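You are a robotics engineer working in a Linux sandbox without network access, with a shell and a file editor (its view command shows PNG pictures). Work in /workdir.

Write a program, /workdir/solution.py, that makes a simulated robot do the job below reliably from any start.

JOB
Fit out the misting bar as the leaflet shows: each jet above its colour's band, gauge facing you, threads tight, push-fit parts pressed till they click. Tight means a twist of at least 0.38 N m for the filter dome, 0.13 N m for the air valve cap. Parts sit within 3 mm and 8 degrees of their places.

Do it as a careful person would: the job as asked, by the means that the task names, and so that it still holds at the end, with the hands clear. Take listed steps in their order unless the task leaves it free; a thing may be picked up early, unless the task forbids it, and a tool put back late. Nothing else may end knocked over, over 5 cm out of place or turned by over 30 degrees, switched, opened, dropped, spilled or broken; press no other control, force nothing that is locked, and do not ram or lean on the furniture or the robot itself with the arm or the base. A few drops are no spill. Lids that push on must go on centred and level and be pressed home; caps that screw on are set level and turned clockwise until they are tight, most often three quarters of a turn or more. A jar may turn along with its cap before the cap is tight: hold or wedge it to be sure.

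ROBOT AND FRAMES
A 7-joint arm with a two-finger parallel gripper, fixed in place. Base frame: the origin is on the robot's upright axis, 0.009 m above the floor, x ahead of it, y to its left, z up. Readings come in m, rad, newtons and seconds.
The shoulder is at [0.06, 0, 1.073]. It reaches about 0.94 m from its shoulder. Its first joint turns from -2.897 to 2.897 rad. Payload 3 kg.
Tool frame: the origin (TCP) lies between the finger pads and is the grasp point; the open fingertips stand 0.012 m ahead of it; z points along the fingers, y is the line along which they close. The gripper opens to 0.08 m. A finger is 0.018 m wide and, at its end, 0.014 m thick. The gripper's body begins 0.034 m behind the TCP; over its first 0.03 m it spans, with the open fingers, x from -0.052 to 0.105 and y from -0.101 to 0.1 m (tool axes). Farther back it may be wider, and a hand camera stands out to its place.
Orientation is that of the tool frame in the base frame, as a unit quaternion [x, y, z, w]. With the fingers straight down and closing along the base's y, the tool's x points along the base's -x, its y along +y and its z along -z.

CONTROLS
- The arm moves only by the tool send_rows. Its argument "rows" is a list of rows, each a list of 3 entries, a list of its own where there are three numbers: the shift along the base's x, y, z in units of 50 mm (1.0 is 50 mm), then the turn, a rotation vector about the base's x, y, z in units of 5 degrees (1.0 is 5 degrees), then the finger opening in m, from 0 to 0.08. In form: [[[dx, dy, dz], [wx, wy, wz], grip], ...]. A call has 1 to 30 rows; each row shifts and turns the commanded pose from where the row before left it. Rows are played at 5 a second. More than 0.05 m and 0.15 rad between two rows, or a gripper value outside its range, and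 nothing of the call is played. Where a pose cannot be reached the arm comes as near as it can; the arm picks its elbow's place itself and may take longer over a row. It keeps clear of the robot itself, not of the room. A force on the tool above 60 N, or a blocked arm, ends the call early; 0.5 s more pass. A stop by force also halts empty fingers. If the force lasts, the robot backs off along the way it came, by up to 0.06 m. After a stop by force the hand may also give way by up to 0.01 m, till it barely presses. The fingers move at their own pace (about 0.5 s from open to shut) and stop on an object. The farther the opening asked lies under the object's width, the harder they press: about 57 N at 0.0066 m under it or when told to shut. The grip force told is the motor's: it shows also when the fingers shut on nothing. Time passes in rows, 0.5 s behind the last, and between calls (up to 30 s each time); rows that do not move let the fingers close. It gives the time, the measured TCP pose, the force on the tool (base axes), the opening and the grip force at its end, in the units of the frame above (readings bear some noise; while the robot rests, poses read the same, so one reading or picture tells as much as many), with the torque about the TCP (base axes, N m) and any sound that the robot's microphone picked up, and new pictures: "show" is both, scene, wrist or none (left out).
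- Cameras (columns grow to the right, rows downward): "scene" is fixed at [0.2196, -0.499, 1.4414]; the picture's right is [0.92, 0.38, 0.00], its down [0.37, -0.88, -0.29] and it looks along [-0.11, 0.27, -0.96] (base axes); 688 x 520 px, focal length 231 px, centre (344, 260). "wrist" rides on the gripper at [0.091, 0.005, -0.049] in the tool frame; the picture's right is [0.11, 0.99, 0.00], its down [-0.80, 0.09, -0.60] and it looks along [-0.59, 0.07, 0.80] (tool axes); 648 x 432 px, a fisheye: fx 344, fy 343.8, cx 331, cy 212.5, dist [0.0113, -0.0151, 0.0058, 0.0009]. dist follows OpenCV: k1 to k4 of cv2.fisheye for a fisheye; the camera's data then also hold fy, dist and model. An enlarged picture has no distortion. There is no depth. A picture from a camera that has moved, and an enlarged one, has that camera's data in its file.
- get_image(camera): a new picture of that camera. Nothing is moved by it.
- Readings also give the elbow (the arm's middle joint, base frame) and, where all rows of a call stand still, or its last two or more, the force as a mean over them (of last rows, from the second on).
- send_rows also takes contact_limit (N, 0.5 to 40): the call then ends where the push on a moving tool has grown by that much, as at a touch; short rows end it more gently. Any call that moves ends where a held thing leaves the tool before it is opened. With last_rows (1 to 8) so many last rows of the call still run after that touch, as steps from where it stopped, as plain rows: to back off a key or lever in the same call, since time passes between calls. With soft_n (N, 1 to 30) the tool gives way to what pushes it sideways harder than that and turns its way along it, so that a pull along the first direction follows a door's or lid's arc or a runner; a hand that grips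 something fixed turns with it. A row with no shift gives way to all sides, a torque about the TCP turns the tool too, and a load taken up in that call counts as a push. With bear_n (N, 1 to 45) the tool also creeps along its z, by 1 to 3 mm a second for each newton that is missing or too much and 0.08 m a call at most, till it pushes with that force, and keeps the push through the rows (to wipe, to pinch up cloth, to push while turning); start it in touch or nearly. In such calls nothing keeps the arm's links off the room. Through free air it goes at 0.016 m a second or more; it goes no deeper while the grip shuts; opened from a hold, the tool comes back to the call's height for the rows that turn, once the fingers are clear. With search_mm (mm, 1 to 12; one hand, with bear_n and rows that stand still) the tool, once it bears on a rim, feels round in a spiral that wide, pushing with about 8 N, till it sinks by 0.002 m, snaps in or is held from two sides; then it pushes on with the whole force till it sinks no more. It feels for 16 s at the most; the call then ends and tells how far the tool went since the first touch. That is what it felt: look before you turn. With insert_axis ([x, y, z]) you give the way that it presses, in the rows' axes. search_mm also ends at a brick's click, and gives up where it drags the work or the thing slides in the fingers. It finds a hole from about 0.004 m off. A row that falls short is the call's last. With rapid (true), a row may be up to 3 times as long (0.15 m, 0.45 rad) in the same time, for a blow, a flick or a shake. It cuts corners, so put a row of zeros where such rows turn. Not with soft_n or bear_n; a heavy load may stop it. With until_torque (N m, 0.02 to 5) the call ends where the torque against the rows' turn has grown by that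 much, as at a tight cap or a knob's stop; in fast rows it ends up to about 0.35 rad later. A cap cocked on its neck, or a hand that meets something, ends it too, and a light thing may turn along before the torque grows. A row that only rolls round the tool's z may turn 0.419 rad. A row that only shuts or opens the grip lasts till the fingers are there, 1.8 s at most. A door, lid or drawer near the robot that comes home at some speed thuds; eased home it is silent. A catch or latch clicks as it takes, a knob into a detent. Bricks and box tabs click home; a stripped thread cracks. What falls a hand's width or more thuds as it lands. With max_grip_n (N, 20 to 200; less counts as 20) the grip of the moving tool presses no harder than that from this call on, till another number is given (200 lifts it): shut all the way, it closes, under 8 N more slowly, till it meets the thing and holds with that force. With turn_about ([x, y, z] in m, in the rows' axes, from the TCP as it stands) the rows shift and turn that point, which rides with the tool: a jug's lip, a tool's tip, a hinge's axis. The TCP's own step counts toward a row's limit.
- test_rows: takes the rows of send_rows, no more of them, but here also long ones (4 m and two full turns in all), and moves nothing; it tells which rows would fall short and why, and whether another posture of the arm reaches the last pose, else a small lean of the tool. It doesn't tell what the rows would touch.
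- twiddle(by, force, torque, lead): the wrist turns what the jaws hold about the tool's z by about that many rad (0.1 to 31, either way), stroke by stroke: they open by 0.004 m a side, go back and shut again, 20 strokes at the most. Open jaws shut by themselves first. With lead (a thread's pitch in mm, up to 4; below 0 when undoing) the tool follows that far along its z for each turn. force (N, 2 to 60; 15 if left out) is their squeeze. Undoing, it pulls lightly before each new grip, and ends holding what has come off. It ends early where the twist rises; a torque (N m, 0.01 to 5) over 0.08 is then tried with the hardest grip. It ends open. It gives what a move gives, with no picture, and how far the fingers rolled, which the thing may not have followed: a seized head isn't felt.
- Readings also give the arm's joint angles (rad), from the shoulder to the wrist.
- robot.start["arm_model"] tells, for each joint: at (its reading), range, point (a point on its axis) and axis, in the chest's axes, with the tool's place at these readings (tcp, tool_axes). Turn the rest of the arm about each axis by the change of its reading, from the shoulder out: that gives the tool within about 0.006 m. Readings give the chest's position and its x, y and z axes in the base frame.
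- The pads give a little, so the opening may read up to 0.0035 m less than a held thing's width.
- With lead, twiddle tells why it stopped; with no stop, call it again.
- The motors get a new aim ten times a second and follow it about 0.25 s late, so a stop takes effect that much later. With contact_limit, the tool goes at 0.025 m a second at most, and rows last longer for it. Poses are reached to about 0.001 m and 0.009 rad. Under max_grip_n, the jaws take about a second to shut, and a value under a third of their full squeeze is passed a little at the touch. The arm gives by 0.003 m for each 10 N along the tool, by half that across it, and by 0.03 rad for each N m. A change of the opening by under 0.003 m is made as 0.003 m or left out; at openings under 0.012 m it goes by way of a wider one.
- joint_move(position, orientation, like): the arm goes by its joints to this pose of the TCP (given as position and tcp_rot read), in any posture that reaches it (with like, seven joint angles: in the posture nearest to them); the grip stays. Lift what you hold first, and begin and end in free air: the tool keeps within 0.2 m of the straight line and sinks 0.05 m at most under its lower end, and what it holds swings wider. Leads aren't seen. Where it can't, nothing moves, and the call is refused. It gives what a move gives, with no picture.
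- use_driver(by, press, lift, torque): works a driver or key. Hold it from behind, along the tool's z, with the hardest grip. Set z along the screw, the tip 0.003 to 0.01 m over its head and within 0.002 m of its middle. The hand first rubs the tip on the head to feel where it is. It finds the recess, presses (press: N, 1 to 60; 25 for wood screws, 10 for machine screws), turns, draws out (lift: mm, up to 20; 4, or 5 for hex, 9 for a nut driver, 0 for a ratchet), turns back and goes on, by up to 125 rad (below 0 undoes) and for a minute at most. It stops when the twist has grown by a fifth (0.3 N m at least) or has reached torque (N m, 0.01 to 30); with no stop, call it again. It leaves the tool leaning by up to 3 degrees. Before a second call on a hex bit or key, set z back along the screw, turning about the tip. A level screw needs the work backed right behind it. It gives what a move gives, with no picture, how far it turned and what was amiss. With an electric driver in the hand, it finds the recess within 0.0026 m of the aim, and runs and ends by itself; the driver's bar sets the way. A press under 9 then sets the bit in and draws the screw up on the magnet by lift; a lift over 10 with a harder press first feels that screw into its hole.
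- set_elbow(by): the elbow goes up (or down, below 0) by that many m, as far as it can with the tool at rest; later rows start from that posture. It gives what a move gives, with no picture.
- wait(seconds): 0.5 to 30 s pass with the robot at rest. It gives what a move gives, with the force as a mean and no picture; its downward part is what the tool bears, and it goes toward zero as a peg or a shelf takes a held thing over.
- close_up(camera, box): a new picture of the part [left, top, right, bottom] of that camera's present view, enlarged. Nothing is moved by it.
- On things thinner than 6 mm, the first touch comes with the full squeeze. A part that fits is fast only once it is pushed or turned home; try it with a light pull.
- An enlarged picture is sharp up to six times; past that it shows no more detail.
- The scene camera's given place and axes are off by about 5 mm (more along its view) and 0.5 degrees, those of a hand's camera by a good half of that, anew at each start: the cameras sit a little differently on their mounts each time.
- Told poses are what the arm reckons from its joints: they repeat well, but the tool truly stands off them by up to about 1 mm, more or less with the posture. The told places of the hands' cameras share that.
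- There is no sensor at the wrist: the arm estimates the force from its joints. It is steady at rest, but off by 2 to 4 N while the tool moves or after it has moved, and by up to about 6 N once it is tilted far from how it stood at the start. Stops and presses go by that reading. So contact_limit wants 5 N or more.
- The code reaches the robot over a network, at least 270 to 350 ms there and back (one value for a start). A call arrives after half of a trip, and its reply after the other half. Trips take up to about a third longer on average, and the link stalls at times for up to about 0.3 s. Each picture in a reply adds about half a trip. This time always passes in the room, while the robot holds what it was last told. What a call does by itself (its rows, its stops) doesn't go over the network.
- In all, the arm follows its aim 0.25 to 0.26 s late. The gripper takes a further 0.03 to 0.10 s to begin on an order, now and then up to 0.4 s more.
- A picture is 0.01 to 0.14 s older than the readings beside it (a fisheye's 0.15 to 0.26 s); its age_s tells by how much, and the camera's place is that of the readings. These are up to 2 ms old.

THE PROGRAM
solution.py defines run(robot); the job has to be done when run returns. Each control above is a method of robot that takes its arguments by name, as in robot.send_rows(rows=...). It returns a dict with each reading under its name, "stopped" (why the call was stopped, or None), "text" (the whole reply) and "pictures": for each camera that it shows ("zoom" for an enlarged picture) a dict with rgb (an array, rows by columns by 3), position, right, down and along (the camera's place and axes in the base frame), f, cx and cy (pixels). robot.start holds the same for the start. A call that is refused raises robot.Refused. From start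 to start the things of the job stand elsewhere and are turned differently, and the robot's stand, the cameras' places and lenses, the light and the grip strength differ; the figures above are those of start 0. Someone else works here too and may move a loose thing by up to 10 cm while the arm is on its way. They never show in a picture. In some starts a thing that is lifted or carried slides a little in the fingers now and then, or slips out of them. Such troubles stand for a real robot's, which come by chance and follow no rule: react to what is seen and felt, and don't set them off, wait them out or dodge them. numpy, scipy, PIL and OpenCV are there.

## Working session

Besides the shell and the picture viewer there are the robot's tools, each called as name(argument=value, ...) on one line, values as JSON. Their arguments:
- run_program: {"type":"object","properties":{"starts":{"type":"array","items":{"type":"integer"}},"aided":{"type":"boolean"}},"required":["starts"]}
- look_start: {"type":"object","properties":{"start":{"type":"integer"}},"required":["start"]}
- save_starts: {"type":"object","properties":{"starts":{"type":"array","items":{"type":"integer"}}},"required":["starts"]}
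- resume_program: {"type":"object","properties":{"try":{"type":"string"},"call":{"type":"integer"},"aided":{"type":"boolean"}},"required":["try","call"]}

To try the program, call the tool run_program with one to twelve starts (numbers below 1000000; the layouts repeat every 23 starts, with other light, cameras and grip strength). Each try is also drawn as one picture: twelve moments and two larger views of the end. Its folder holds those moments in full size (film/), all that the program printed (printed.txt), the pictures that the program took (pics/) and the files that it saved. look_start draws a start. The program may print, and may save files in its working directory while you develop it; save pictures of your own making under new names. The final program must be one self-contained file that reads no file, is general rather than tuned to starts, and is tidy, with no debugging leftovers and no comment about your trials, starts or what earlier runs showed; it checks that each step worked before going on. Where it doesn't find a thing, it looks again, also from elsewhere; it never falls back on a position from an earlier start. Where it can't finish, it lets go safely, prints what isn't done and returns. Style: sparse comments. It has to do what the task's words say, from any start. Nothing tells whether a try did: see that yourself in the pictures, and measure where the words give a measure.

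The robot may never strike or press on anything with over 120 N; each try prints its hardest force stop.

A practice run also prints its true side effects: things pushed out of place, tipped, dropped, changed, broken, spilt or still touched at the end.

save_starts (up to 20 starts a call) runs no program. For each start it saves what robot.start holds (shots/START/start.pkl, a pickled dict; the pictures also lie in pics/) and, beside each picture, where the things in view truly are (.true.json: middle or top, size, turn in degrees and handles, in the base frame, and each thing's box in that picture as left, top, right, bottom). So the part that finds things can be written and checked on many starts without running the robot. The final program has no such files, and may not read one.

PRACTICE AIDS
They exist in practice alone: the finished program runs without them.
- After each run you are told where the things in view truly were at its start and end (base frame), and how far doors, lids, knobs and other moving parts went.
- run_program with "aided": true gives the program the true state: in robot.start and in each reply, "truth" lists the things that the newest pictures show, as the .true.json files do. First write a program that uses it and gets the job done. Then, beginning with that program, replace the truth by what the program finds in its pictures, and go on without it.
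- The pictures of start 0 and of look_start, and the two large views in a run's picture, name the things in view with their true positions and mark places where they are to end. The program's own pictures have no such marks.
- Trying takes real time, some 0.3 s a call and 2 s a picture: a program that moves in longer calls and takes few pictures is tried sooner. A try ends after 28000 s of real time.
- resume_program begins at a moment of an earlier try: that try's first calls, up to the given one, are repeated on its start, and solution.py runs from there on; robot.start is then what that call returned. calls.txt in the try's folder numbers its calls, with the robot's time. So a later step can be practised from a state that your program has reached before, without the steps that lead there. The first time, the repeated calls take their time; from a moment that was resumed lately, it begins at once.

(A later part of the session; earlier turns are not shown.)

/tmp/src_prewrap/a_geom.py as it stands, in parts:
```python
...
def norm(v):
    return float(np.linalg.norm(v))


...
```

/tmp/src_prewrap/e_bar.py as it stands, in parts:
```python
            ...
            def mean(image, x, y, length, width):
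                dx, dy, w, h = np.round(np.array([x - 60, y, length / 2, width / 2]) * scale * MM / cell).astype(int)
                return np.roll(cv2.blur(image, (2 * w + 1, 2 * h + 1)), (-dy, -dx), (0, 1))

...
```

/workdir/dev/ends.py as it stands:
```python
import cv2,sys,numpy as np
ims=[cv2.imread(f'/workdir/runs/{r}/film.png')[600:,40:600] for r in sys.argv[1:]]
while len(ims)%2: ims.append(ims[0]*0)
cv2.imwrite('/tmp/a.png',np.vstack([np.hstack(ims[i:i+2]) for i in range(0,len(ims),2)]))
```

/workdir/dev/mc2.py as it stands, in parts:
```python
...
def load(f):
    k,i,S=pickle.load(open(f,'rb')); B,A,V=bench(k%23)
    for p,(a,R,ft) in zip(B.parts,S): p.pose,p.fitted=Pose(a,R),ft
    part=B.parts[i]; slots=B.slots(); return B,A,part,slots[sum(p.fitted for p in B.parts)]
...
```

View /tmp/m372.png

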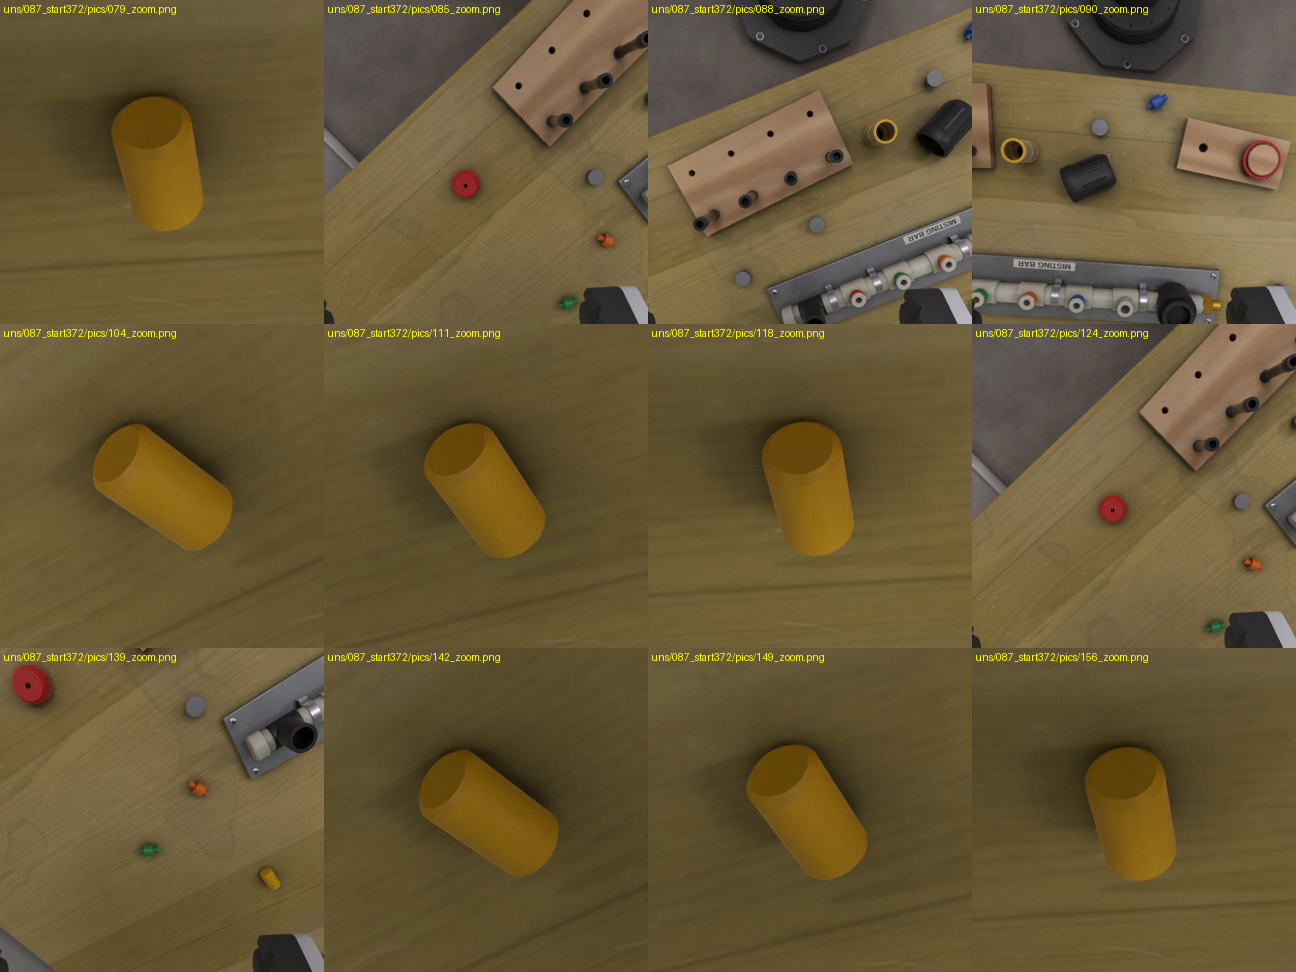

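View /tmp/m368.png

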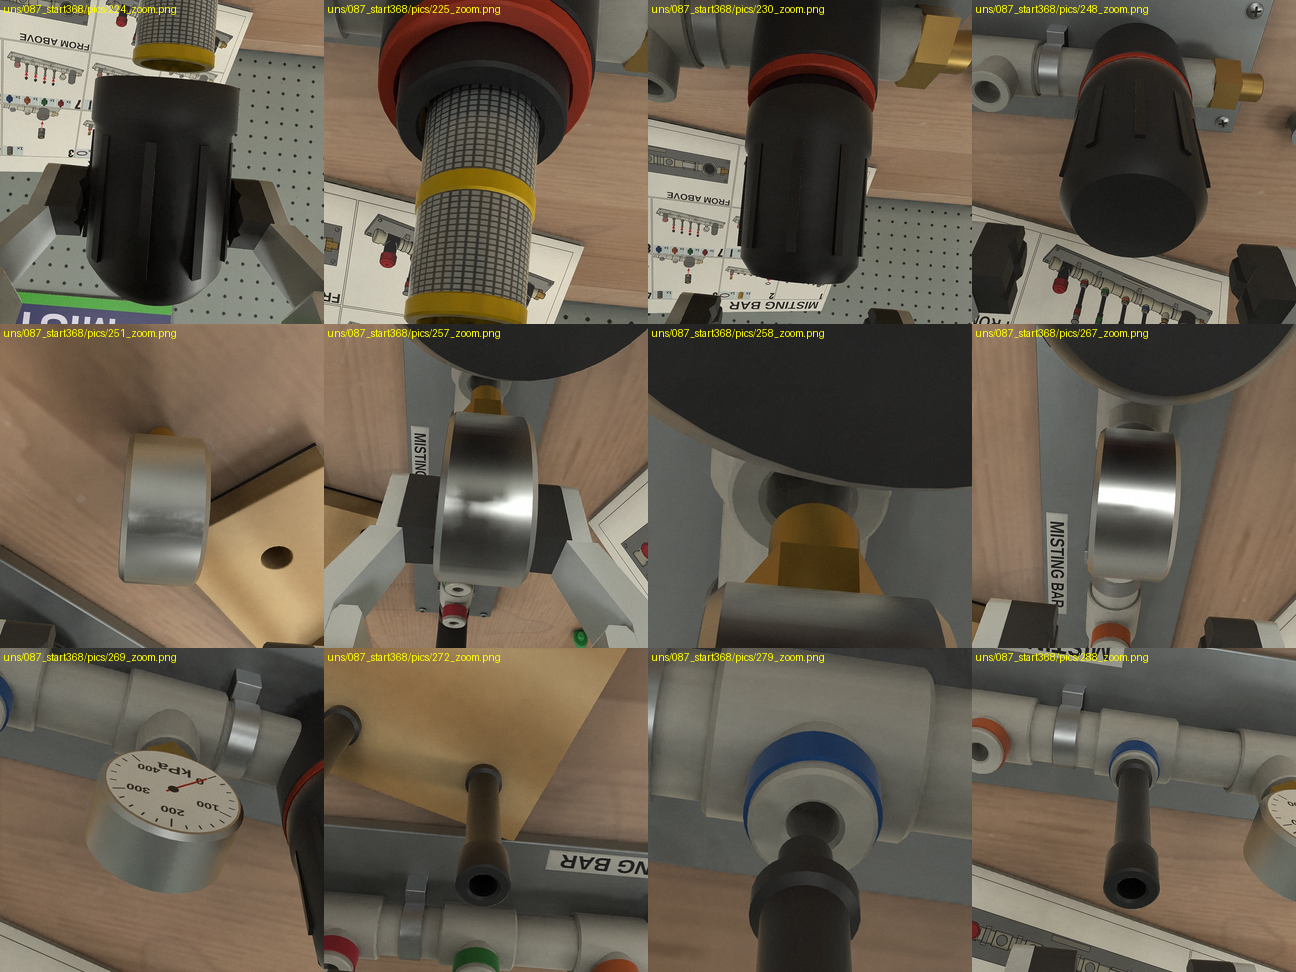

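run_program(starts=[368,372])

```text
start 368: the program ran to its end; ended at 1306 s after 535 calls; force stops 0; side effects: none; picture: runs/089_start368/film.png
truly, at the start (base frame, m): seal ring middle [0.713, -0.156, 0.759], turned -145.0 degrees; valve float middle [0.642, -0.097, 0.75], turned -32.0 degrees; mesh cartridge middle [0.363, -0.66, 0.762], turned 76.0 degrees; filter dome middle [0.546, -0.337, 0.757], turned 113.0 degrees; air valve cap middle [0.309, -0.766, 0.744], turned -134.0 degrees; small pressure gauge middle [0.602, -0.261, 0.765], turned -2.0 degrees; mist riser middle [0.484, -0.48, 0.778], turned 50.0 degrees; mist riser middle [0.43, -0.512, 0.778], turned -162.0 degrees; mist riser middle [0.375, -0.545, 0.778], turned 144.0 degrees; mist riser middle [0.321, -0.577, 0.778], turned 145.0 degrees; blue jet middle [0.205, -0.612, 0.74], turned -54.0 degrees; orange jet middle [0.39, -0.334, 0.74], turned 43.0 degrees; green jet middle [0.554, -0.686, 0.74], turned -119.0 degrees; red jet middle [0.591, -0.593, 0.739], turned -103.0 degrees; mist spreader middle [0.496, -0.232, 0.74], turned 120.0 degrees; mist spreader middle [0.553, -0.137, 0.74], turned 151.0 degrees
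truly, at the end (base frame, m): seal ring middle [0.736, -0.322, 0.794], turned -146.0 degrees; filter dome middle [0.736, -0.322, 0.83], turned -75.0 degrees; air valve cap middle [0.46, -0.635, 0.816], turned -11.0 degrees; small pressure gauge middle [0.687, -0.378, 0.814], turned -132.0 degrees; mist riser middle [0.641, -0.429, 0.82], turned 54.0 degrees; mist riser middle [0.596, -0.48, 0.82], turned -143.0 degrees; mist riser middle [0.551, -0.532, 0.82], turned 148.0 degrees; mist riser middle [0.505, -0.583, 0.82], turned 162.0 degrees; blue jet middle [0.641, -0.429, 0.869], turned -120.0 degrees; orange jet middle [0.596, -0.48, 0.869], turned 131.0 degrees; green jet middle [0.551, -0.532, 0.869], turned 127.0 degrees; red jet middle [0.505, -0.583, 0.869], turned 22.0 degrees; mist spreader middle [0.596, -0.48, 0.886], turned 109.0 degrees; mist spreader middle [0.551, -0.532, 0.886], turned 110.0 degrees; mist spreader middle [0.641, -0.429, 0.886], turned -152.0 degrees; mist spreader middle [0.505, -0.583, 0.886], turned -13.0 degrees
the green jet has slipped out of the fingers
the fingers did not get the green jet
the green jet is not where it was expected
The misting bar is fitted out.

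start 372: the program ran to its end; ended at 1166 s after 534 calls; force stops 0; side effects: none; picture: runs/089_start372/film.png
truly, at the start (base frame, m): seal ring middle [0.352, 0.424, 0.767], turned 98.0 degrees; valve float middle [0.916, 0.115, 0.758], turned 69.0 degrees; mesh cartridge middle [0.523, 0.174, 0.77], turned -152.0 degrees; filter dome middle [0.5, 0.26, 0.765], turned -122.0 degrees; air valve cap middle [0.721, -0.138, 0.753], turned -141.0 degrees; small pressure gauge middle [0.377, 0.638, 0.752], turned 70.0 degrees; mist riser middle [0.562, 0.12, 0.783], turned -58.0 degrees; mist riser middle [0.595, 0.075, 0.783], turned -51.0 degrees; mist riser middle [0.628, 0.029, 0.783], turned 117.0 degrees; mist riser middle [0.661, -0.016, 0.783], turned 173.0 degrees; blue jet middle [0.373, 0.273, 0.749], turned 155.0 degrees; orange jet middle [0.837, 0.043, 0.749], turned -124.0 degrees; green jet middle [0.926, -0.022, 0.749], turned 94.0 degrees; red jet middle [0.722, 0.328, 0.749], turned -97.0 degrees; mist spreader middle [0.742, 0.032, 0.75], turned 137.0 degrees; mist spreader middle [0.653, 0.118, 0.75], turned -59.0 degrees
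truly, at the end (base frame, m): seal ring middle [0.573, 0.448, 0.798], turned 79.0 degrees; filter dome middle [0.572, 0.448, 0.83], turned 130.0 degrees; air valve cap middle [0.765, 0.132, 0.817], turned 153.0 degrees; small pressure gauge middle [0.606, 0.392, 0.816], turned -59.0 degrees; mist riser middle [0.638, 0.34, 0.821], turned -41.0 degrees; mist riser middle [0.67, 0.288, 0.821], turned -20.0 degrees; mist riser middle [0.701, 0.236, 0.821], turned 133.0 degrees; mist riser middle [0.733, 0.184, 0.821], turned -171.0 degrees; blue jet middle [0.638, 0.34, 0.864], turned -160.0 degrees; orange jet middle [0.67, 0.288, 0.864], turned -180.0 degrees; green jet middle [0.701, 0.236, 0.864], turned 105.0 degrees; red jet middle [0.733, 0.184, 0.864], turned -94.0 degrees; mist spreader middle [0.701, 0.236, 0.88], turned 123.0 degrees; mist spreader middle [0.67, 0.288, 0.88], turned -42.0 degrees; mist spreader middle [0.638, 0.34, 0.88], turned -116.0 degrees; mist spreader middle [0.733, 0.184, 0.88], turned -93.0 degrees
The misting bar is fitted out.
```

```bash
cd /workdir && sed -n 1045,1603p solution.py
```

```text
# ---------------------------------------------------------------- the arm

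FINGERS_DOWN = np.diag([-1.0, 1.0, -1.0])


class Setback(Exception):
    """A step did not work out; it may be tried again."""


class OutOfReach(Setback):
    """The joints could not follow."""


def hand_down(yaw, pitch=0.0):
    """Fingers down with the camera looking along yaw; a positive pitch swings the fingers that way too."""
    return turn(UP * yaw) @ turn(-EY * pitch) @ FINGERS_DOWN


class Arm:
    def __init__(self, robot):
        self.robot = robot
        start, model = robot.start, robot.start["arm_model"]
        chest = Pose(start["chest position"], np.array(start["chest axes"]).T)
        self.rest = np.array(model["at"])
        self.limits = np.array(model["range"])
        self.pivots, self.axes = chest(model["point"]), unit(np.array(model["axis"]) @ chest.R.T)
        self.rest_tool = chest * Pose(model["tcp"], np.array(model["tool_axes"]).T)
        self.shoulder = self.pivots[0]
        self.clicked, self.slipped_at = False, None
        self.note(start)
        self.aim, self.opening = self.tool, min(self.width, 0.08)
        self.mount = np.zeros(6)
        self.lens = robot.get_image(camera="wrist")["pictures"]["wrist"]
        self.eye = self.tool.inv() * View(self.lens).told

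    def note(self, reply):
        self.tool = Pose(reply["position"], Rotation.from_quat(reply["tcp_rot"]).as_matrix())
        self.joints = np.array(reply["joint angles"])
        self.force, self.twist = np.array(reply["ft_force"]), reply["torque"][2]
        self.width, self.squeeze = reply["gripper_width"], reply["grip_force"]
        for sound in re.findall("snap|click|pop", str(reply.get("heard"))):
            self.clicked = sound != "pop"
        return reply

    def bearing(self, point):
        return azimuth(point - self.shoulder)

    def split(self, pose):
        """A tool pose's roll from the arm's own direction, and its tilt as a rotation vector in the arm's axes."""
        R = turn(-UP * self.bearing(pose.p)) @ pose.R
        tilt = swing(-UP, R[:, 2])
        middle = -self.limits[6].mean()
        return wrap(azimuth(-(tilt.T @ R)[:, 0]) - middle) + middle, rotvec(tilt)

    def between(self, a, b):
        """Poses from a to b, turning the way round that the wrist allows."""
        (roll_a, tilt_a), (roll_b, tilt_b) = self.split(a), self.split(b)
        sweep = abs(roll_b - roll_a) + norm(tilt_b - tilt_a) + abs(wrap(self.bearing(b.p) - self.bearing(a.p)))
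        count = int(max(norm(b.p - a.p) / 0.03, sweep / 0.14)) + 1
        poses = []
        for u in np.arange(1, count + 1) / count:
            p = a.p + u * (b.p - a.p)
            poses.append(Pose(p, turn(UP * self.bearing(p)) @ turn(tilt_a + u * (tilt_b - tilt_a))
                              @ hand_down(roll_a + u * (roll_b - roll_a))))
        return poses

    def forward(self, q):
        link, pivots, axes = Pose(), [], []
        for pivot, axis, change in zip(self.pivots, self.axes, q - self.rest):
            pivots.append(link(pivot))
            axes.append(link.R @ axis)
            R = turn(axis * change)
            link = link * Pose(pivot - R @ pivot, R)
        return link * self.rest_tool, np.array(pivots), np.array(axes)

    def solve(self, pose):
        """Joint angles for a tool pose with the elbow up and some room to every limit, or None."""
        wrist, shoulder = self.rest_tool.local(self.pivots[5]), pose.local(self.shoulder)
        links = np.linalg.norm(np.diff(self.pivots[[1, 3, 5]], axis=0), axis=1)
        if np.hypot(norm(shoulder[:2]) - norm(wrist[:2]), shoulder[2] - wrist[2]) > links.sum() - 3 * MM:
            return None
        q = np.array([self.bearing(pose.p), 0.6, 0, 1.7, 0, 0.85, -self.split(pose)[0]])
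        low, high = self.limits[:, 0] + 0.1, self.limits[:, 1] - 0.1
        low[3], high[3] = 0.55, 2.8
        weight = np.array([1, 1, 0.35, 1, 0.7, 1, 1])
        for _ in range(30):
            q = np.clip(q, low, high)
            tool, pivots, axes = self.forward(q)
            error = np.concatenate([pose.p - tool.p, 0.3 * rotvec(pose.R @ tool.R.T)])
            if norm(error) < 0.5 * MM:
                return q
            J = np.vstack([np.cross(axes, tool.p - pivots).T, 0.3 * axes.T])
            free = weight
            for _ in range(2):
                step = free ** 2 * (J.T @ np.linalg.solve(J * free ** 2 @ J.T + 1e-5 * np.eye(6), error))
                free = np.where((q + step < low) & (q <= low) | (q + step > high) & (q >= high), 0, free)
            q = q + step * min(1, 0.5 / np.abs(step).max())
        return None

    def waypoints(self, poses, stride):
        points = [self.aim]
        for pose in poses:
            last = points[-1]
            shift, swivel = pose.p - last.p, rotvec(pose.R @ last.R.T)
            count = int(max(norm(shift) / stride, norm(swivel) / 0.14) * 0.999) + 1
            points += [Pose(last.p + u * shift, turn(u * swivel) @ last.R) for u in np.arange(1, count + 1) / count]
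        return points[1:]

    def move(self, *poses, stride=0.035, settle=1, **options):
        """Goes through the poses; returns why it was stopped on the way, or None."""
        ahead = self.waypoints(poses + poses[-1:] * settle, stride)
        while ahead:
            leg = ahead[:30]
            rows = [[((b.p - a.p) / 0.05).tolist(), (np.degrees(rotvec(b.R @ a.R.T)) / 5).tolist(), self.opening]
                    for a, b in zip([self.aim] + leg, leg)]
            stopped = self.note(self.robot.send_rows(rows=rows, **options))["stopped"]
            if ahead[30:] and norm(self.tool.p - leg[-1].p) > 0.02:
                stopped = stopped or "short"
            self.aim = self.tool if stopped else leg[-1]
            if not stopped:
                ahead = ahead[30:]
            elif "left the tool" in stopped:  # the next look at the fingers tells whether it is really gone
                self.slipped_at = self.tool.p
                reached = np.argmin([norm(pose.p - self.tool.p) + 0.1 * norm(pose.R - self.tool.R) for pose in leg])
                ahead = self.waypoints(ahead[reached + 1:], stride)
            else:
                return stopped
        return None

    def go(self, *poses, stride=0.035):
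        """Moves through free air."""
        far = norm(poses[-1].p - self.tool.p) > 8 * MM
        stopped = self.move(*poses, stride=stride, settle=2)
        miss, twist = self.tool.p - self.aim.p, rotvec(self.tool.R @ self.aim.R.T)
        if far:
            share = 1.0 if norm(miss) > MM else 0.4
            self.aim = Pose(self.aim.p + share * miss, turn(twist * (1.0 if norm(twist) > 0.012 else 0.4)) @ self.aim.R)
        if stopped or norm(miss) > 0.015 or norm(twist) > 0.1:
            self.aim = self.tool
            raise Setback(stopped) if stopped not in (None, "short") else OutOfReach("the arm does not get there")

    def raise_elbow(self):
        """The elbow drifts sideways and down as the hand turns; this brings it back up."""
        _, pivots, _ = self.forward(self.joints)
        if abs((pivots[3] - self.shoulder) @ unit(np.cross(pivots[5] - self.shoulder, UP))) > 0.1:
            self.note(self.robot.set_elbow(by=0.3))

    def ease_wrist(self, clear):
        """Tips the hand till the wrist has its usual bend again, with no pose under the height clear(pose)."""
        low, high = [-0.8, 0.6, self.limits[6, 0] + 1.3], [0.8, np.inf, self.limits[6, 1] - 1.3]
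        for _ in range(40):
            q, self.aim = self.joints, self.tool
            step = np.r_[q[:4], np.clip(q[4:], low, high)] - q
            if np.abs(step).max() < 0.2:
                return
            step[5] *= q[5] < 0.35 or abs(q[4]) < 1
            pose = Pose(self.tool.p, self.forward(q + np.clip(step, -0.14, 0.14))[0].R)
            if self.move(pose.shifted(UP * max(clear(pose) - pose.p[2], 0)), stride=0.02):
                raise Setback("the wrist does not come free")

    def grip(self, opening, force=200):
        self.opening = float(np.clip(opening, 0, 0.08))
        self.move(self.aim, max_grip_n=force)
        return self.width

    def mean_squeeze(self):
        return np.mean([self.note(self.robot.wait(seconds=0.5))["grip_force"] for _ in range(3)])

    def twiddle(self, **how):
        stopped = self.note(self.robot.twiddle(**how))["stopped"]
        self.aim, self.opening = self.tool, min(self.width, 0.08)
        return stopped

    def camera(self, tool=None):
        """The hand camera as it would stand with the tool at that pose."""
        view = View(self.lens, tool or self.tool, opening=self.width)
        view.told = view.tool * self.eye
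        view.remount(self.mount)
        return view

    def aimed_at(self, point, R, distance, ahead=0.0):
        """The tool pose that has the point in the middle of the picture, or that angle further from the fingers."""
        eye = self.camera(Pose(R=R)).cam
        return Pose(point - eye.p - distance * turn(R[:, 1] * ahead) @ eye.axis, R)

    def overview(self):
        return View(self.robot.get_image(camera="scene")["pictures"]["scene"])

    def picture(self):
        return View(self.robot.get_image(camera="wrist")["pictures"]["wrist"], self.tool, self.mount, self.width)

    def close_up(self, point, radius):
        view = self.camera()
        half = np.clip(np.arctan(radius / norm(point - view.cam.p)) * view.f[0], 50, view.size[1] / 2)
        middle = np.clip(view.project(point), half, view.size - half)
        box = [int(round(x)) for x in (*(middle - half), *(middle + half))]
        return View(self.robot.close_up(camera="wrist", box=box)["pictures"]["zoom"], self.tool, self.mount, self.width)


# ---------------------------------------------------------------- planning

SNUG, ROOMY, WIDE = 2, 6, 14
MOST_LEAN = np.radians(54)
FULL_REACH = 0.94
RODS, STEMMED = ("riser", "cartridge"), ("riser", "jet", "gauge")
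FINGER_PLAY = {SNUG: 3.5 * MM, ROOMY: 8 * MM, WIDE: 8 * MM}
NUDGES = [turn(v) for v in np.random.default_rng(0).uniform(-1, 1, (20, 3)) * (0.07, 0.07, 0.13)]


@lru_cache(maxsize=256)
def hand_points(opening, first_box=0):
    """Points on the hand (opening in mm), with a margin round all but the fingers."""
    points = []
    for i, (low, high) in list(enumerate(hand_boxes(opening * MM)))[first_box:]:
        margin, step = (0, 3.5 * MM) if i < 6 else (3 * MM, 8 * MM) if i < 12 else (3 * MM, 14 * MM)
        low, high = low - margin, high + margin
        grid = np.stack(np.meshgrid(*[np.linspace(a, b, int((b - a) / step) + 2) for a, b in zip(low, high)]), -1)
        points.append(grid[(np.isclose(grid, low) | np.isclose(grid, high)).any(-1)])
    return np.concatenate(points)


class Relief:
    """The heights of things over the bench, in cells of a millimetre, widened by each of the margins."""
    CORNER, SIZE = np.array([-0.65, -0.5, 0]), (1000, 1400)
    BALL = unit(np.random.default_rng(0).normal(size=(400, 3)))

    def __init__(self, bench, solids):
        self.frame = bench.bar * Pose(self.CORNER)
        heights = np.zeros(self.SIZE, np.float32)
        for frame, (low, high) in bench.slabs():
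            corners = [low, [high[0], low[1], 0], high, [low[0], high[1], 0]]
            cv2.fillConvexPoly(heights, np.int32(self.cells(frame(corners))[::-1]).T.copy(), high[2])
        points = np.concatenate([pose(shape.skin) for shape, pose in solids] + [bench.leaflet_face(2 * MM)])
        np.maximum.at(heights, self.cells(points), np.float32(points[:, 2] - bench.level))
        self.maps = {0: heights}
        for margin in range(1, WIDE + 1):
            kernel = cv2.getStructuringElement((cv2.MORPH_CROSS, cv2.MORPH_RECT)[margin % 2], (3, 3))
            heights = cv2.dilate(heights, kernel)
            if margin in (SNUG, ROOMY, WIDE):
                self.maps[margin] = heights

    def cells(self, points):
        x, y, _ = np.round(self.frame.local(points) / MM).astype(int).T
        return np.clip(y, 0, self.SIZE[0] - 1), np.clip(x, 0, self.SIZE[1] - 1)

    def lift(self, points, margin):
        """How far the points must rise to be clear; below 0, the room left under them."""
        return float((self.maps[margin][self.cells(points)] + self.frame.p[2] - points[:, 2]).max())

    def hand_lift(self, tool, opening, margin, tips=True):
        return self.lift(tool(hand_points(round(opening / MM), 0 if tips else 2)), margin)

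    def arm_lift(self, pivots, axes):
        wrist, elbow = pivots[5], pivots[3]
        middles = [wrist + side * axes[5] + share * (elbow - wrist)
                   for side in (-0.005, 0.04, 0.08) for share in (0, 0.25, 0.5)]
        return self.lift(np.concatenate([middle + 0.056 * self.BALL for middle in middles]), ROOMY)


# A way to grip: the hand's rotation, the height on the part in mm, whether the part can be fitted from that hold,
# and by what share of the jaws' spare travel the hand stands aside, so that one finger sweeps the part in.
Way = namedtuple("Way", "cost R height proper aside", defaults=[0])
Grasp = namedtuple("Grasp", "cost tool hold opening width force")


class Planner:
    """Chooses how to take a part and how to set it down, among the given solids."""

    def __init__(self, arm, bench, solids):
        self.arm, self.bench, self.relief = arm, bench, Relief(bench, solids)

    def reaches(self, tool):
        q = self.arm.solve(tool)
        return q is not None and self.relief.arm_lift(*self.arm.forward(q)[1:]) < 0

    def comes_down_to(self, tool):
        return self.reaches(tool) and self.arm.solve(tool.shifted(UP * 0.1)) is not None

    def strain(self, tool):
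        """Prefers the fingers upright or leaning outward, with the camera on the arm's side."""
        roll, tilt = self.arm.split(tool)
        return 0.12 * abs(roll) + 0.6 * abs(tilt[0]) + max(tilt[1], -0.3 * tilt[1])

    def ways(self, part, pose):
        axis, pitches = pose.axis, np.radians([0, -8, 8, -16, 16, -24, 24, -31, 31, -35, -40, -45, 45])
        length = part.shape.height / self.bench.mm
        height = 0.3 * length if axis[2] < -0.7 else HANDLING[part.kind].grip
        if abs(axis[2]) > 0.7:
            lean = swing(UP * np.sign(axis[2]), axis)
            count = 4 if part.kind == "gauge" else 24
            first = azimuth(pose.R[:, 0] if part.kind == "gauge" else self.bench.bar.R[:, 0])
            ways = [Way(abs(pitch), lean @ hand_down(first + k * 2 * np.pi / count, pitch), height, True)
                    for k in range(count) for pitch in pitches]
            return ways + [way._replace(cost=-0.5, proper=False)
                           for way in ways if part.kind == "ring" and way.cost == 0]
        makeshift = {"dome": [], "cartridge": [0.5], "riser": [0.5, 0.3, 0.7, 0.9]}.get(part.kind, [height / length])
        ways = []
        for k, pitch, roll in product(range(24), pitches, (0, -0.15, 0.15, -0.33, 0.33, -0.5, 0.5)):
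            yaw, square = k * np.pi / 12, k % 12 == 0
            R = turn((axis if square else heading(azimuth(axis) + yaw)) * roll) @ hand_down(azimuth(axis) + yaw, pitch)
< truncated lines 301-324 >
...idth = np.ptp(y)
            opening = min(width + 2 * FINGER_PLAY[margin], 0.08)
            sweep = aside * (0.08 - opening) / 2
            opening += 2 * abs(sweep)
            if not proper:
                tool = tool.shifted(R[:, 1] * (y.min() + width / 2 + sweep))
            stroke = np.linspace(opening, width + 0.01 * (part.kind == "ring"), 4 if aside else 2)
            lift = max(max(self.relief.hand_lift(tool, w, margin) for w in stroke) + clearance, 0)
            tool = tool.shifted(UP * lift)
            hold, pinched = (tool.inv() * pose).shifted(EY * sweep), tool.local(grip) + EY * sweep
            x, y, z = pinched - UP * PAD_NOTCH[2]
            points = hold(part.shape.points)
            in_palm = any(((points > low - 2 * MM) & (points < high + 2 * MM)).all(1).any()
                          for low, high in hand_boxes(0)[6:11])
            down = unit(-R[2] * [1, 0, 1])
            shallow = lying * max(6 * MM + pinched @ down - np.abs(down) @ FINGERTIP, 0)
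            if (abs(x) > 6 * MM or z > (9 if by_wall else handling.leeway) * MM or width > 0.072 or in_palm
                    or (proper and shallow > MM)):
                continue
            failures = sum(norm(old.p - tool.p) < 0.01 and norm(old.R - R) < 0.3 for old in part.shunned)
            cost += 30 * lift + 100 * abs(shift[0]) + 300 * shallow + (margin == SNUG) + failures
            if proper or part.kind in RODS:  # the jaws square and centre it as they shut
                hold = hold.turned(swing(hold.axis, hold.axis * [1, 0, 1]), pinched).shifted(-EY * y)
                width = min(width, 2 * part.shape.radius)
            return Grasp(cost, tool, hold, opening, width, handling.force if proper else 20)
        return None

    def grasps(self, part, pose, margins=(ROOMY, SNUG), toll=lambda way: 0):
        """The grasps that the arm can make, the best first; toll adds to their cost."""
        middle = pose(part.shape.middle)
        ways = self.ways(part, pose)
        if (part.cornered and abs(pose(part.shape.points)[:, 2].min() - self.bench.support(middle)) < 5 * MM
                and part.kind != "ring"):
            ways += [Way(way.cost + abs(aside), way.R, way.height, False, aside)
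                     for way in ways for aside in (-1, -0.5, 0.5, 1)]
        ways = [way._replace(cost=cost) for way in ways if (cost := way.cost + toll(way)) < np.inf]
        if part.cornered and pose is part.pose:
            ways += [way._replace(cost=way.cost + 0.5, R=nudge @ way.R)
                     for way in ways if not way.aside for nudge in NUDGES]
        queue = [(way.cost + self.strain(Pose(middle, way.R)), i, way) for i, way in enumerate(ways)]
        heapify(queue)
        while queue:
            cost, i, choice = heappop(queue)
            if isinstance(choice, Grasp):
                if self.comes_down_to(choice.tool):
                    yield choice
            elif grasp := self.grasp(part, pose, choice._replace(cost=cost), margins):
                heappush(queue, (grasp.cost, i, grasp))

    def ease(self, part):
        return next((grasp.cost for grasp in self.grasps(part, part.pose)), np.inf)

    def seating(self, slot, hold, width):
        """The best turn of the held part on its seat, as its pose there, or None."""
        def cost(yaw, margin):
            off_face = 0.3 * abs(yaw) + 5 * (yaw != 0)
            return self.strain(seats[yaw] * hold.inv()) + 0.5 * (margin == SNUG) + off_face * (slot.kind == "gauge")

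        seats = {yaw: Pose(slot.seat.p, turn(UP * yaw) @ slot.seat.R) for yaw in np.arange(-12, 12) * np.pi / 12}
        drop = {"float": slot.depth / 2, "ring": slot.depth}.get(slot.kind, 0)
        for yaw, margin in sorted(product(seats, (ROOMY, SNUG)), key=lambda way: cost(*way)):
            tool = seats[yaw] * hold.inv()
            hover = tool.shifted(UP * 0.05 + heading(self.arm.bearing(tool.p)) * 0.004)
            if (self.relief.hand_lift(tool, min(width + 0.012, 0.08), margin, tips=False) < drop
                    and self.reaches(tool) and self.reaches(hover)):
                return seats[yaw]
        return None

    def direct(self, part, pose, slot, margins=(ROOMY, SNUG)):
        """A grasp with which the part can go straight onto its seat, or None."""
        def toll(way):
            lean = angle(-way.R[:, 2], pose.axis) if way.proper or part.kind == "ring" else np.inf
            return lean if lean < MOST_LEAN else np.inf

        def turn_left(grasp):
            seat = self.seating(slot, grasp.hold, grasp.width)
            return round(angle(seat.R[:, 1], slot.seat.R[:, 1]), 1) if seat else np.inf

        grasps, failed = self.grasps(part, pose, margins, toll), []
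        if part.kind == "gauge" and pose.axis[2] > 0.7:
            grasps = sorted(islice(grasps, 16), key=turn_left)
        for grasp in grasps:
            if all(angle(grasp.hold.axis, axis) > 0.05 for axis in failed):
                if self.seating(slot, grasp.hold, grasp.width):
                    return grasp
                failed.append(grasp.hold.axis)
        return None

    def free_spots(self, part, near):
        """Bare places on the bench, the roomy and near ones first."""
        bench, relief = self.bench, self.relief
        room = cv2.distanceTransform(np.uint8(relief.maps[SNUG] < MM), cv2.DIST_L2, 5) * MM
        spots = bench.bar([[x, y, 0] for x in np.arange(-0.36, 0.48, 0.015)
                           for y in np.arange(bench.front + 0.06, 0, 0.015)])
        room = room[relief.cells(spots)]
        cost = (np.linalg.norm(spots - near, axis=1) - 6 * np.minimum(room, part.shape.reach + 0.04)
                + 2 * np.maximum(np.abs(np.linalg.norm((spots - self.arm.shoulder)[:, :2], axis=1) - 0.6) - 0.08, 0))
        chosen = []
        for i in np.argsort(cost):
            if room[i] > part.shape.reach + 0.008 and all(norm(spots[i] - spot) > 0.04 for spot in chosen):
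                chosen.append(spots[i])
        return chosen[:16]

    def rests(self, part, tool, hold, width, away=0):
        """Poses in which the part, held like that, can be let go on the bench; if upside down, it is tipped over."""
        pose = tool * hold
        axis = pose.axis
        flip = axis[2] < -0.7 and tool.axis[2] > -0.8
        pitch = (-0.07 if part.kind == "cap" else -0.4) if flip else LYING_PITCH.get(part.kind, 0)
        fall = 0.03 if flip else 5 * MM if part.kind in STEMMED and axis[2] > 0.7 else 0
        if part.kind == "ring" or (abs(axis[2]) > 0.7 and not flip and part.kind not in STEMMED):
            axes = [UP * np.sign(axis[2])]
        else:
            sides = [azimuth(axis)] if abs(axis[2]) <= 0.7 else [azimuth(tool.R[:, 0]) + half for half in (0, np.pi)]
            axes = [unit(heading(side) + UP * pitch) for side in sides]
        turns = [swing(axis, new) @ pose.R for new in axes]
        if abs(axes[0][2]) < 0.7 and part.kind != "gauge":  # a lying part may be rolled till the fingers are level
            turns = [min((R @ turn(UP * roll) for roll in np.arange(-10, 11) * 0.06),
                         key=lambda R: abs((R @ hold.R.T)[2, 1]) + 0.2 * (R @ hold.R.T)[2, 2]) for R in turns]
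        turns = [turn(UP * k * np.pi / 6) @ R for R in turns for k in range(12)]
        turns = [R for R in turns if part.kind != "gauge" or abs(R[2, 1]) > 0.9]
        for spot in self.free_spots(part, pose.p + away):
            rests = [Pose(spot - (R @ part.shape.middle) * [1, 1, 0] - UP * (part.shape.points @ R[2]).min(), R)
                     for R in turns]
            for rest in sorted(rests, key=lambda rest: self.strain(rest * hold.inv())):
                lift = self.relief.hand_lift(rest * hold.inv(), min(width + 0.012, 0.08), ROOMY) - 2 * MM
                if lift < fall:
                    yield rest.shifted(UP * max(lift, 0))

    def way_out(self, part, hold):
        """Where to be rid of the held part: as it would rest if that can be done, else just as it hangs."""
        arm = self.arm
        pose = arm.tool * hold
        for rest in islice(self.rests(part, arm.tool, hold, arm.width), 60):
            if self.comes_down_to(rest * hold.inv()):
                return rest
        points = np.concatenate([hand_points(round(max(arm.width, 0) / MM) + 10), hold(part.shape.points)])
        tools = [Pose(spot, hand_down(arm.bearing(spot))) for spot in self.free_spots(part, pose.p)]
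        return min((tool.shifted(UP * self.relief.lift(tool(points), ROOMY)) for tool in tools),
                   key=lambda tool: round(tool.p[2], 3)) * hold

    def detour(self, part, slot, later=None, away=0):
        """A grasp, and a pose to set the part down in, if possible one from which it is easy to fit; or None."""
        later, flip, fallback = later or self, part.pose.axis[2] < -0.7, None
        lay_down = part.pose.axis[2] > 0.7 and part.kind in STEMMED
        grasps = self.grasps(part, part.pose,
                             toll=lambda way: 4 * (flip and way.R[2, 2] <= -0.8 or lay_down and way.R[2, 0] > -0.6))
        for grasp, margin in ((grasp, margin) for grasp in islice(grasps, 5) for margin in (WIDE, SNUG)):
            for rest in islice(self.rests(part, grasp.tool, grasp.hold, grasp.width, away), 80):
                if self.comes_down_to(rest * grasp.hold.inv()):
                    askew = (rest.turned(turn(UP * yaw), rest(part.shape.middle)) for yaw in (-0.2, 0.2, 0))
                    if flip or all(later.direct(part, pose, slot, (margin,)) for pose in askew):
                        return grasp, rest
                    fallback = fallback or (grasp, rest)
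        return fallback

    def escapes(self, part):
        """Shifts along the bench that bring the part to more room, and whether to push it there; the best first."""
        relief, pose = self.relief, part.pose
        points, middle = pose(part.shape.points), pose(part.shape.middle)
        floor = self.bench.support(middle)
        room = cv2.distanceTransform(np.uint8(relief.maps[SNUG] < floor - self.bench.level + 4 * MM),
                                     cv2.DIST_L2, 5) * MM

        def snags(shift):
            return np.sum(relief.maps[0][relief.cells(points + shift)] + self.bench.level > points[:, 2] + 2 * MM)

        def gain(shift):
            before, after = np.minimum(room[relief.cells(np.array([middle, middle + shift]))], 0.045)
            return after - before - (0.04 if part.cornered else 0.1) * norm(shift)

        def risk(shift, pushing):
            """A lying part is best pushed lengthwise or rolled a little; an upright one tips if it is pushed."""
            failures = sum(pushing == pushed and angle(shift, old) < 0.4 for old, pushed in part.vain_slides)
            if not part.rolls():
                return 0.01 * pushing + 0.008 * failures
            across, along = norm(np.cross(unit(shift), pose.axis)), abs(unit(shift) @ pose.axis)
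            return 0.02 * (across if pushing else along) + 2 * max(across * norm(shift) - 0.01, 0) + 0.008 * failures

        lengths = [0.008, 0.013, 0.02, 0.03, 0.045] + [0.07, 0.1, 0.13, 0.16, 0.19] * part.cornered
        sides = [azimuth(pose.axis if part.rolls() else self.bench.bar.R[:, 0]) + k * np.pi / 12 for k in range(24)]
        if part.cornered:
            edges = [azimuth(frame.R[:, 0]) for frame, _ in self.bench.slabs()[:3]]
            sides += [edge + askew + k * np.pi / 2 for edge in edges for askew in (0, 0.025, -0.025) for k in range(4)]
        shifts = [heading(side) * length for side in sides for length in lengths]
        shifts = [shift for shift in shifts
                  if gain(shift) > 2 * MM and self.bench.support(middle + shift + unit(shift) * 4 * MM) == floor
                  and max(snags(shift * u) for u in np.linspace(0, 1, 9)) <= snags(0) + 2]
        moves = [move for move in product(shifts, (True, False)) if part.cornered or risk(*move) < 0.016]
        return sorted(moves, key=lambda move: risk(*move) - gain(move[0]))

    def touches(self, part, margin):
        """Tool poses and openings that have a fingertip on the part's top, the easiest first."""
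        point, first, hands = part.top(), azimuth(part.pose.axis if part.rolls() else self.bench.bar.R[:, 0]), []
        angles = [0] + [side * a for a in [0.15, 0.3, 0.5] + [0.4, 0.6, 0.7, 0.8] * part.cornered for side in (1, -1)]
        leans = [lean for lean in product(angles, angles) if min(np.abs(lean)) <= 0.15 * part.cornered]
        for k, (pitch, roll), gap in product(range(24), leans, (0, 80)):
            R = hand_down(first + k * np.pi / 12, pitch) @ turn(EX * roll)
            tips = product([7 * np.sign(pitch)] if pitch else (0, 4, -4, 7, -7),
                           [11 * np.sign(roll)] if roll else (0, 7, -7))
            hands += [(Pose(point - R @ [x, y + np.sign(y) * gap / 2, 12] * MM, R), gap * MM)
                      for x, y in tips if y or not gap]
        hands = [hand for hand in hands if self.relief.hand_lift(*hand, margin) < -2 * MM]
        return sorted(hands, key=lambda hand: (self.strain(hand[0]) + 100 * norm((hand[0].p - point)[:2])
                                               + 5 * norm(hand[0].axis[:2])))

    def slide(self, part):
        """How a fingertip can push a low part to more room, or draw it there by its top; or None."""
        def behind(tool, opening, way):
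            backed = [tool.shifted(-way * back * MM) for back in range(0, 70, 2)]
            return next((tool for tool in backed if alone.hand_lift(tool, opening, SNUG) < 0), None)

        heights = part.pose(part.shape.points)[:, 2]
        if heights.max() > self.bench.level + 0.036:
            return None
        alone, escapes = Relief(self.bench, [(part.shape, part.pose)]), self.escapes(part)
        for margin in (SNUG, 0)[:1 + part.cornered]:
            hands = self.touches(part, margin)
            for shift, pushing in escapes:
                way, depths = unit(shift), (0.65 * np.ptp(heights), 3.8 * MM) if pushing else (0,)
                shift = shift + way * 3 * MM * pushing
                square = [hand for hand in hands
                          if not pushing or np.abs(unit(hand[0].R.T[:2] * [1, 1, 0]) @ way).max() > 0.95]
                for depth, (tool, opening) in product(depths, square[:80]):
                    tool = behind(tool.shifted(-UP * depth), opening, way) if pushing else tool
                    path = tool and [tool.shifted(shift * u) for u in np.linspace(0, 1, 5 + int(norm(shift) / 0.02))]
                    if (path and all(self.relief.hand_lift(pose, opening, margin) < -1.5 * MM for pose in path)
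                            and self.reaches(path[0]) and self.reaches(path[-1])):
                        return tool, opening, shift, pushing
        return None

    def next_move(self, part, slot):
        grasp = self.direct(part, part.pose, slot)
        return (grasp, None) if grasp else self.detour(part, slot)
```

```bash
cd /workdir; cat > /tmp/fl.py <<'E'
import json,cv2,numpy as np
A=np.zeros((3,3));b=np.zeros(3)
for n in (79,104,111,118,142,149,156):
    f=f'/workdir/runs/087_start372/pics/{n:03d}_zoom'
    j=json.load(open(f+'.json')); im=cv2.imread(f+'.png'); h=cv2.cvtColor(im,cv2.COLOR_BGR2HSV)
    m=(h[...,1]>215)&(h[...,2]>95)
    v,u=np.nonzero(m); u,v=u.mean(),v.mean()
    d=np.array(j['along'])+np.array(j['right'])*(u-j['cx'])/j['f']+np.array(j['down'])*(v-j['cy'])/j['f']; p=np.array(j['position'])
    q=p+d*(0.758-p[2])/d[2]
    print(n,m.sum(),q.round(3),np.linalg.norm(q-[0.06,0,1.073]).round(3))
E
python /tmp/fl.py; python dev/ends.py 089_start368 089_start372; for r in runs/086_start119 runs/061_start257 runs/061_start256; do echo $r; sort $r/printed.txt | uniq -c | sort -rn | head -8; done
```

```text
79 20061 [0.966 0.151 0.758] 0.971
104 23193 [0.967 0.159 0.758] 0.973
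111 24680 [0.968 0.157 0.758] 0.974
118 19221 [0.966 0.15  0.758] 0.971
142 26828 [0.969 0.16  0.758] 0.975
149 25511 [0.968 0.156 0.758] 0.974
156 14636 [0.97  0.154 0.758] 0.975
runs/086_start119
     12 there is no room to grip the float
      1 the red jet sits askew in the fingers
      1 the float is not where it was expected
      1 FAILED float
runs/061_start257
     13 there is no room to grip the float
      1 Not fitted: float, ring, cartridge, cap, dome, gauge, riser, riser, riser, riser, blue jet, orange jet, green jet, red jet, spreader, spreader, spreader, spreader
      1 FAILED float
runs/061_start256
      3 the gauge is not where it was expected
      2 the gauge is not to be found
      2 the gauge has slipped out of the fingers
      1 there is no room to grip the gauge
      1 Not fitted: gauge, riser, riser, riser, riser, blue jet, orange jet, green jet, red jet, spreader, spreader, spreader, spreader
      1 FAILED gauge
```

View /tmp/a.png

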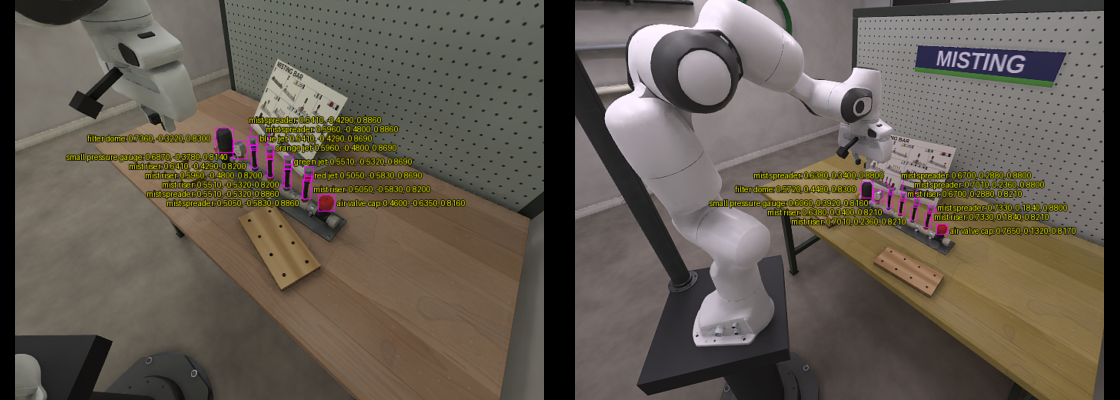

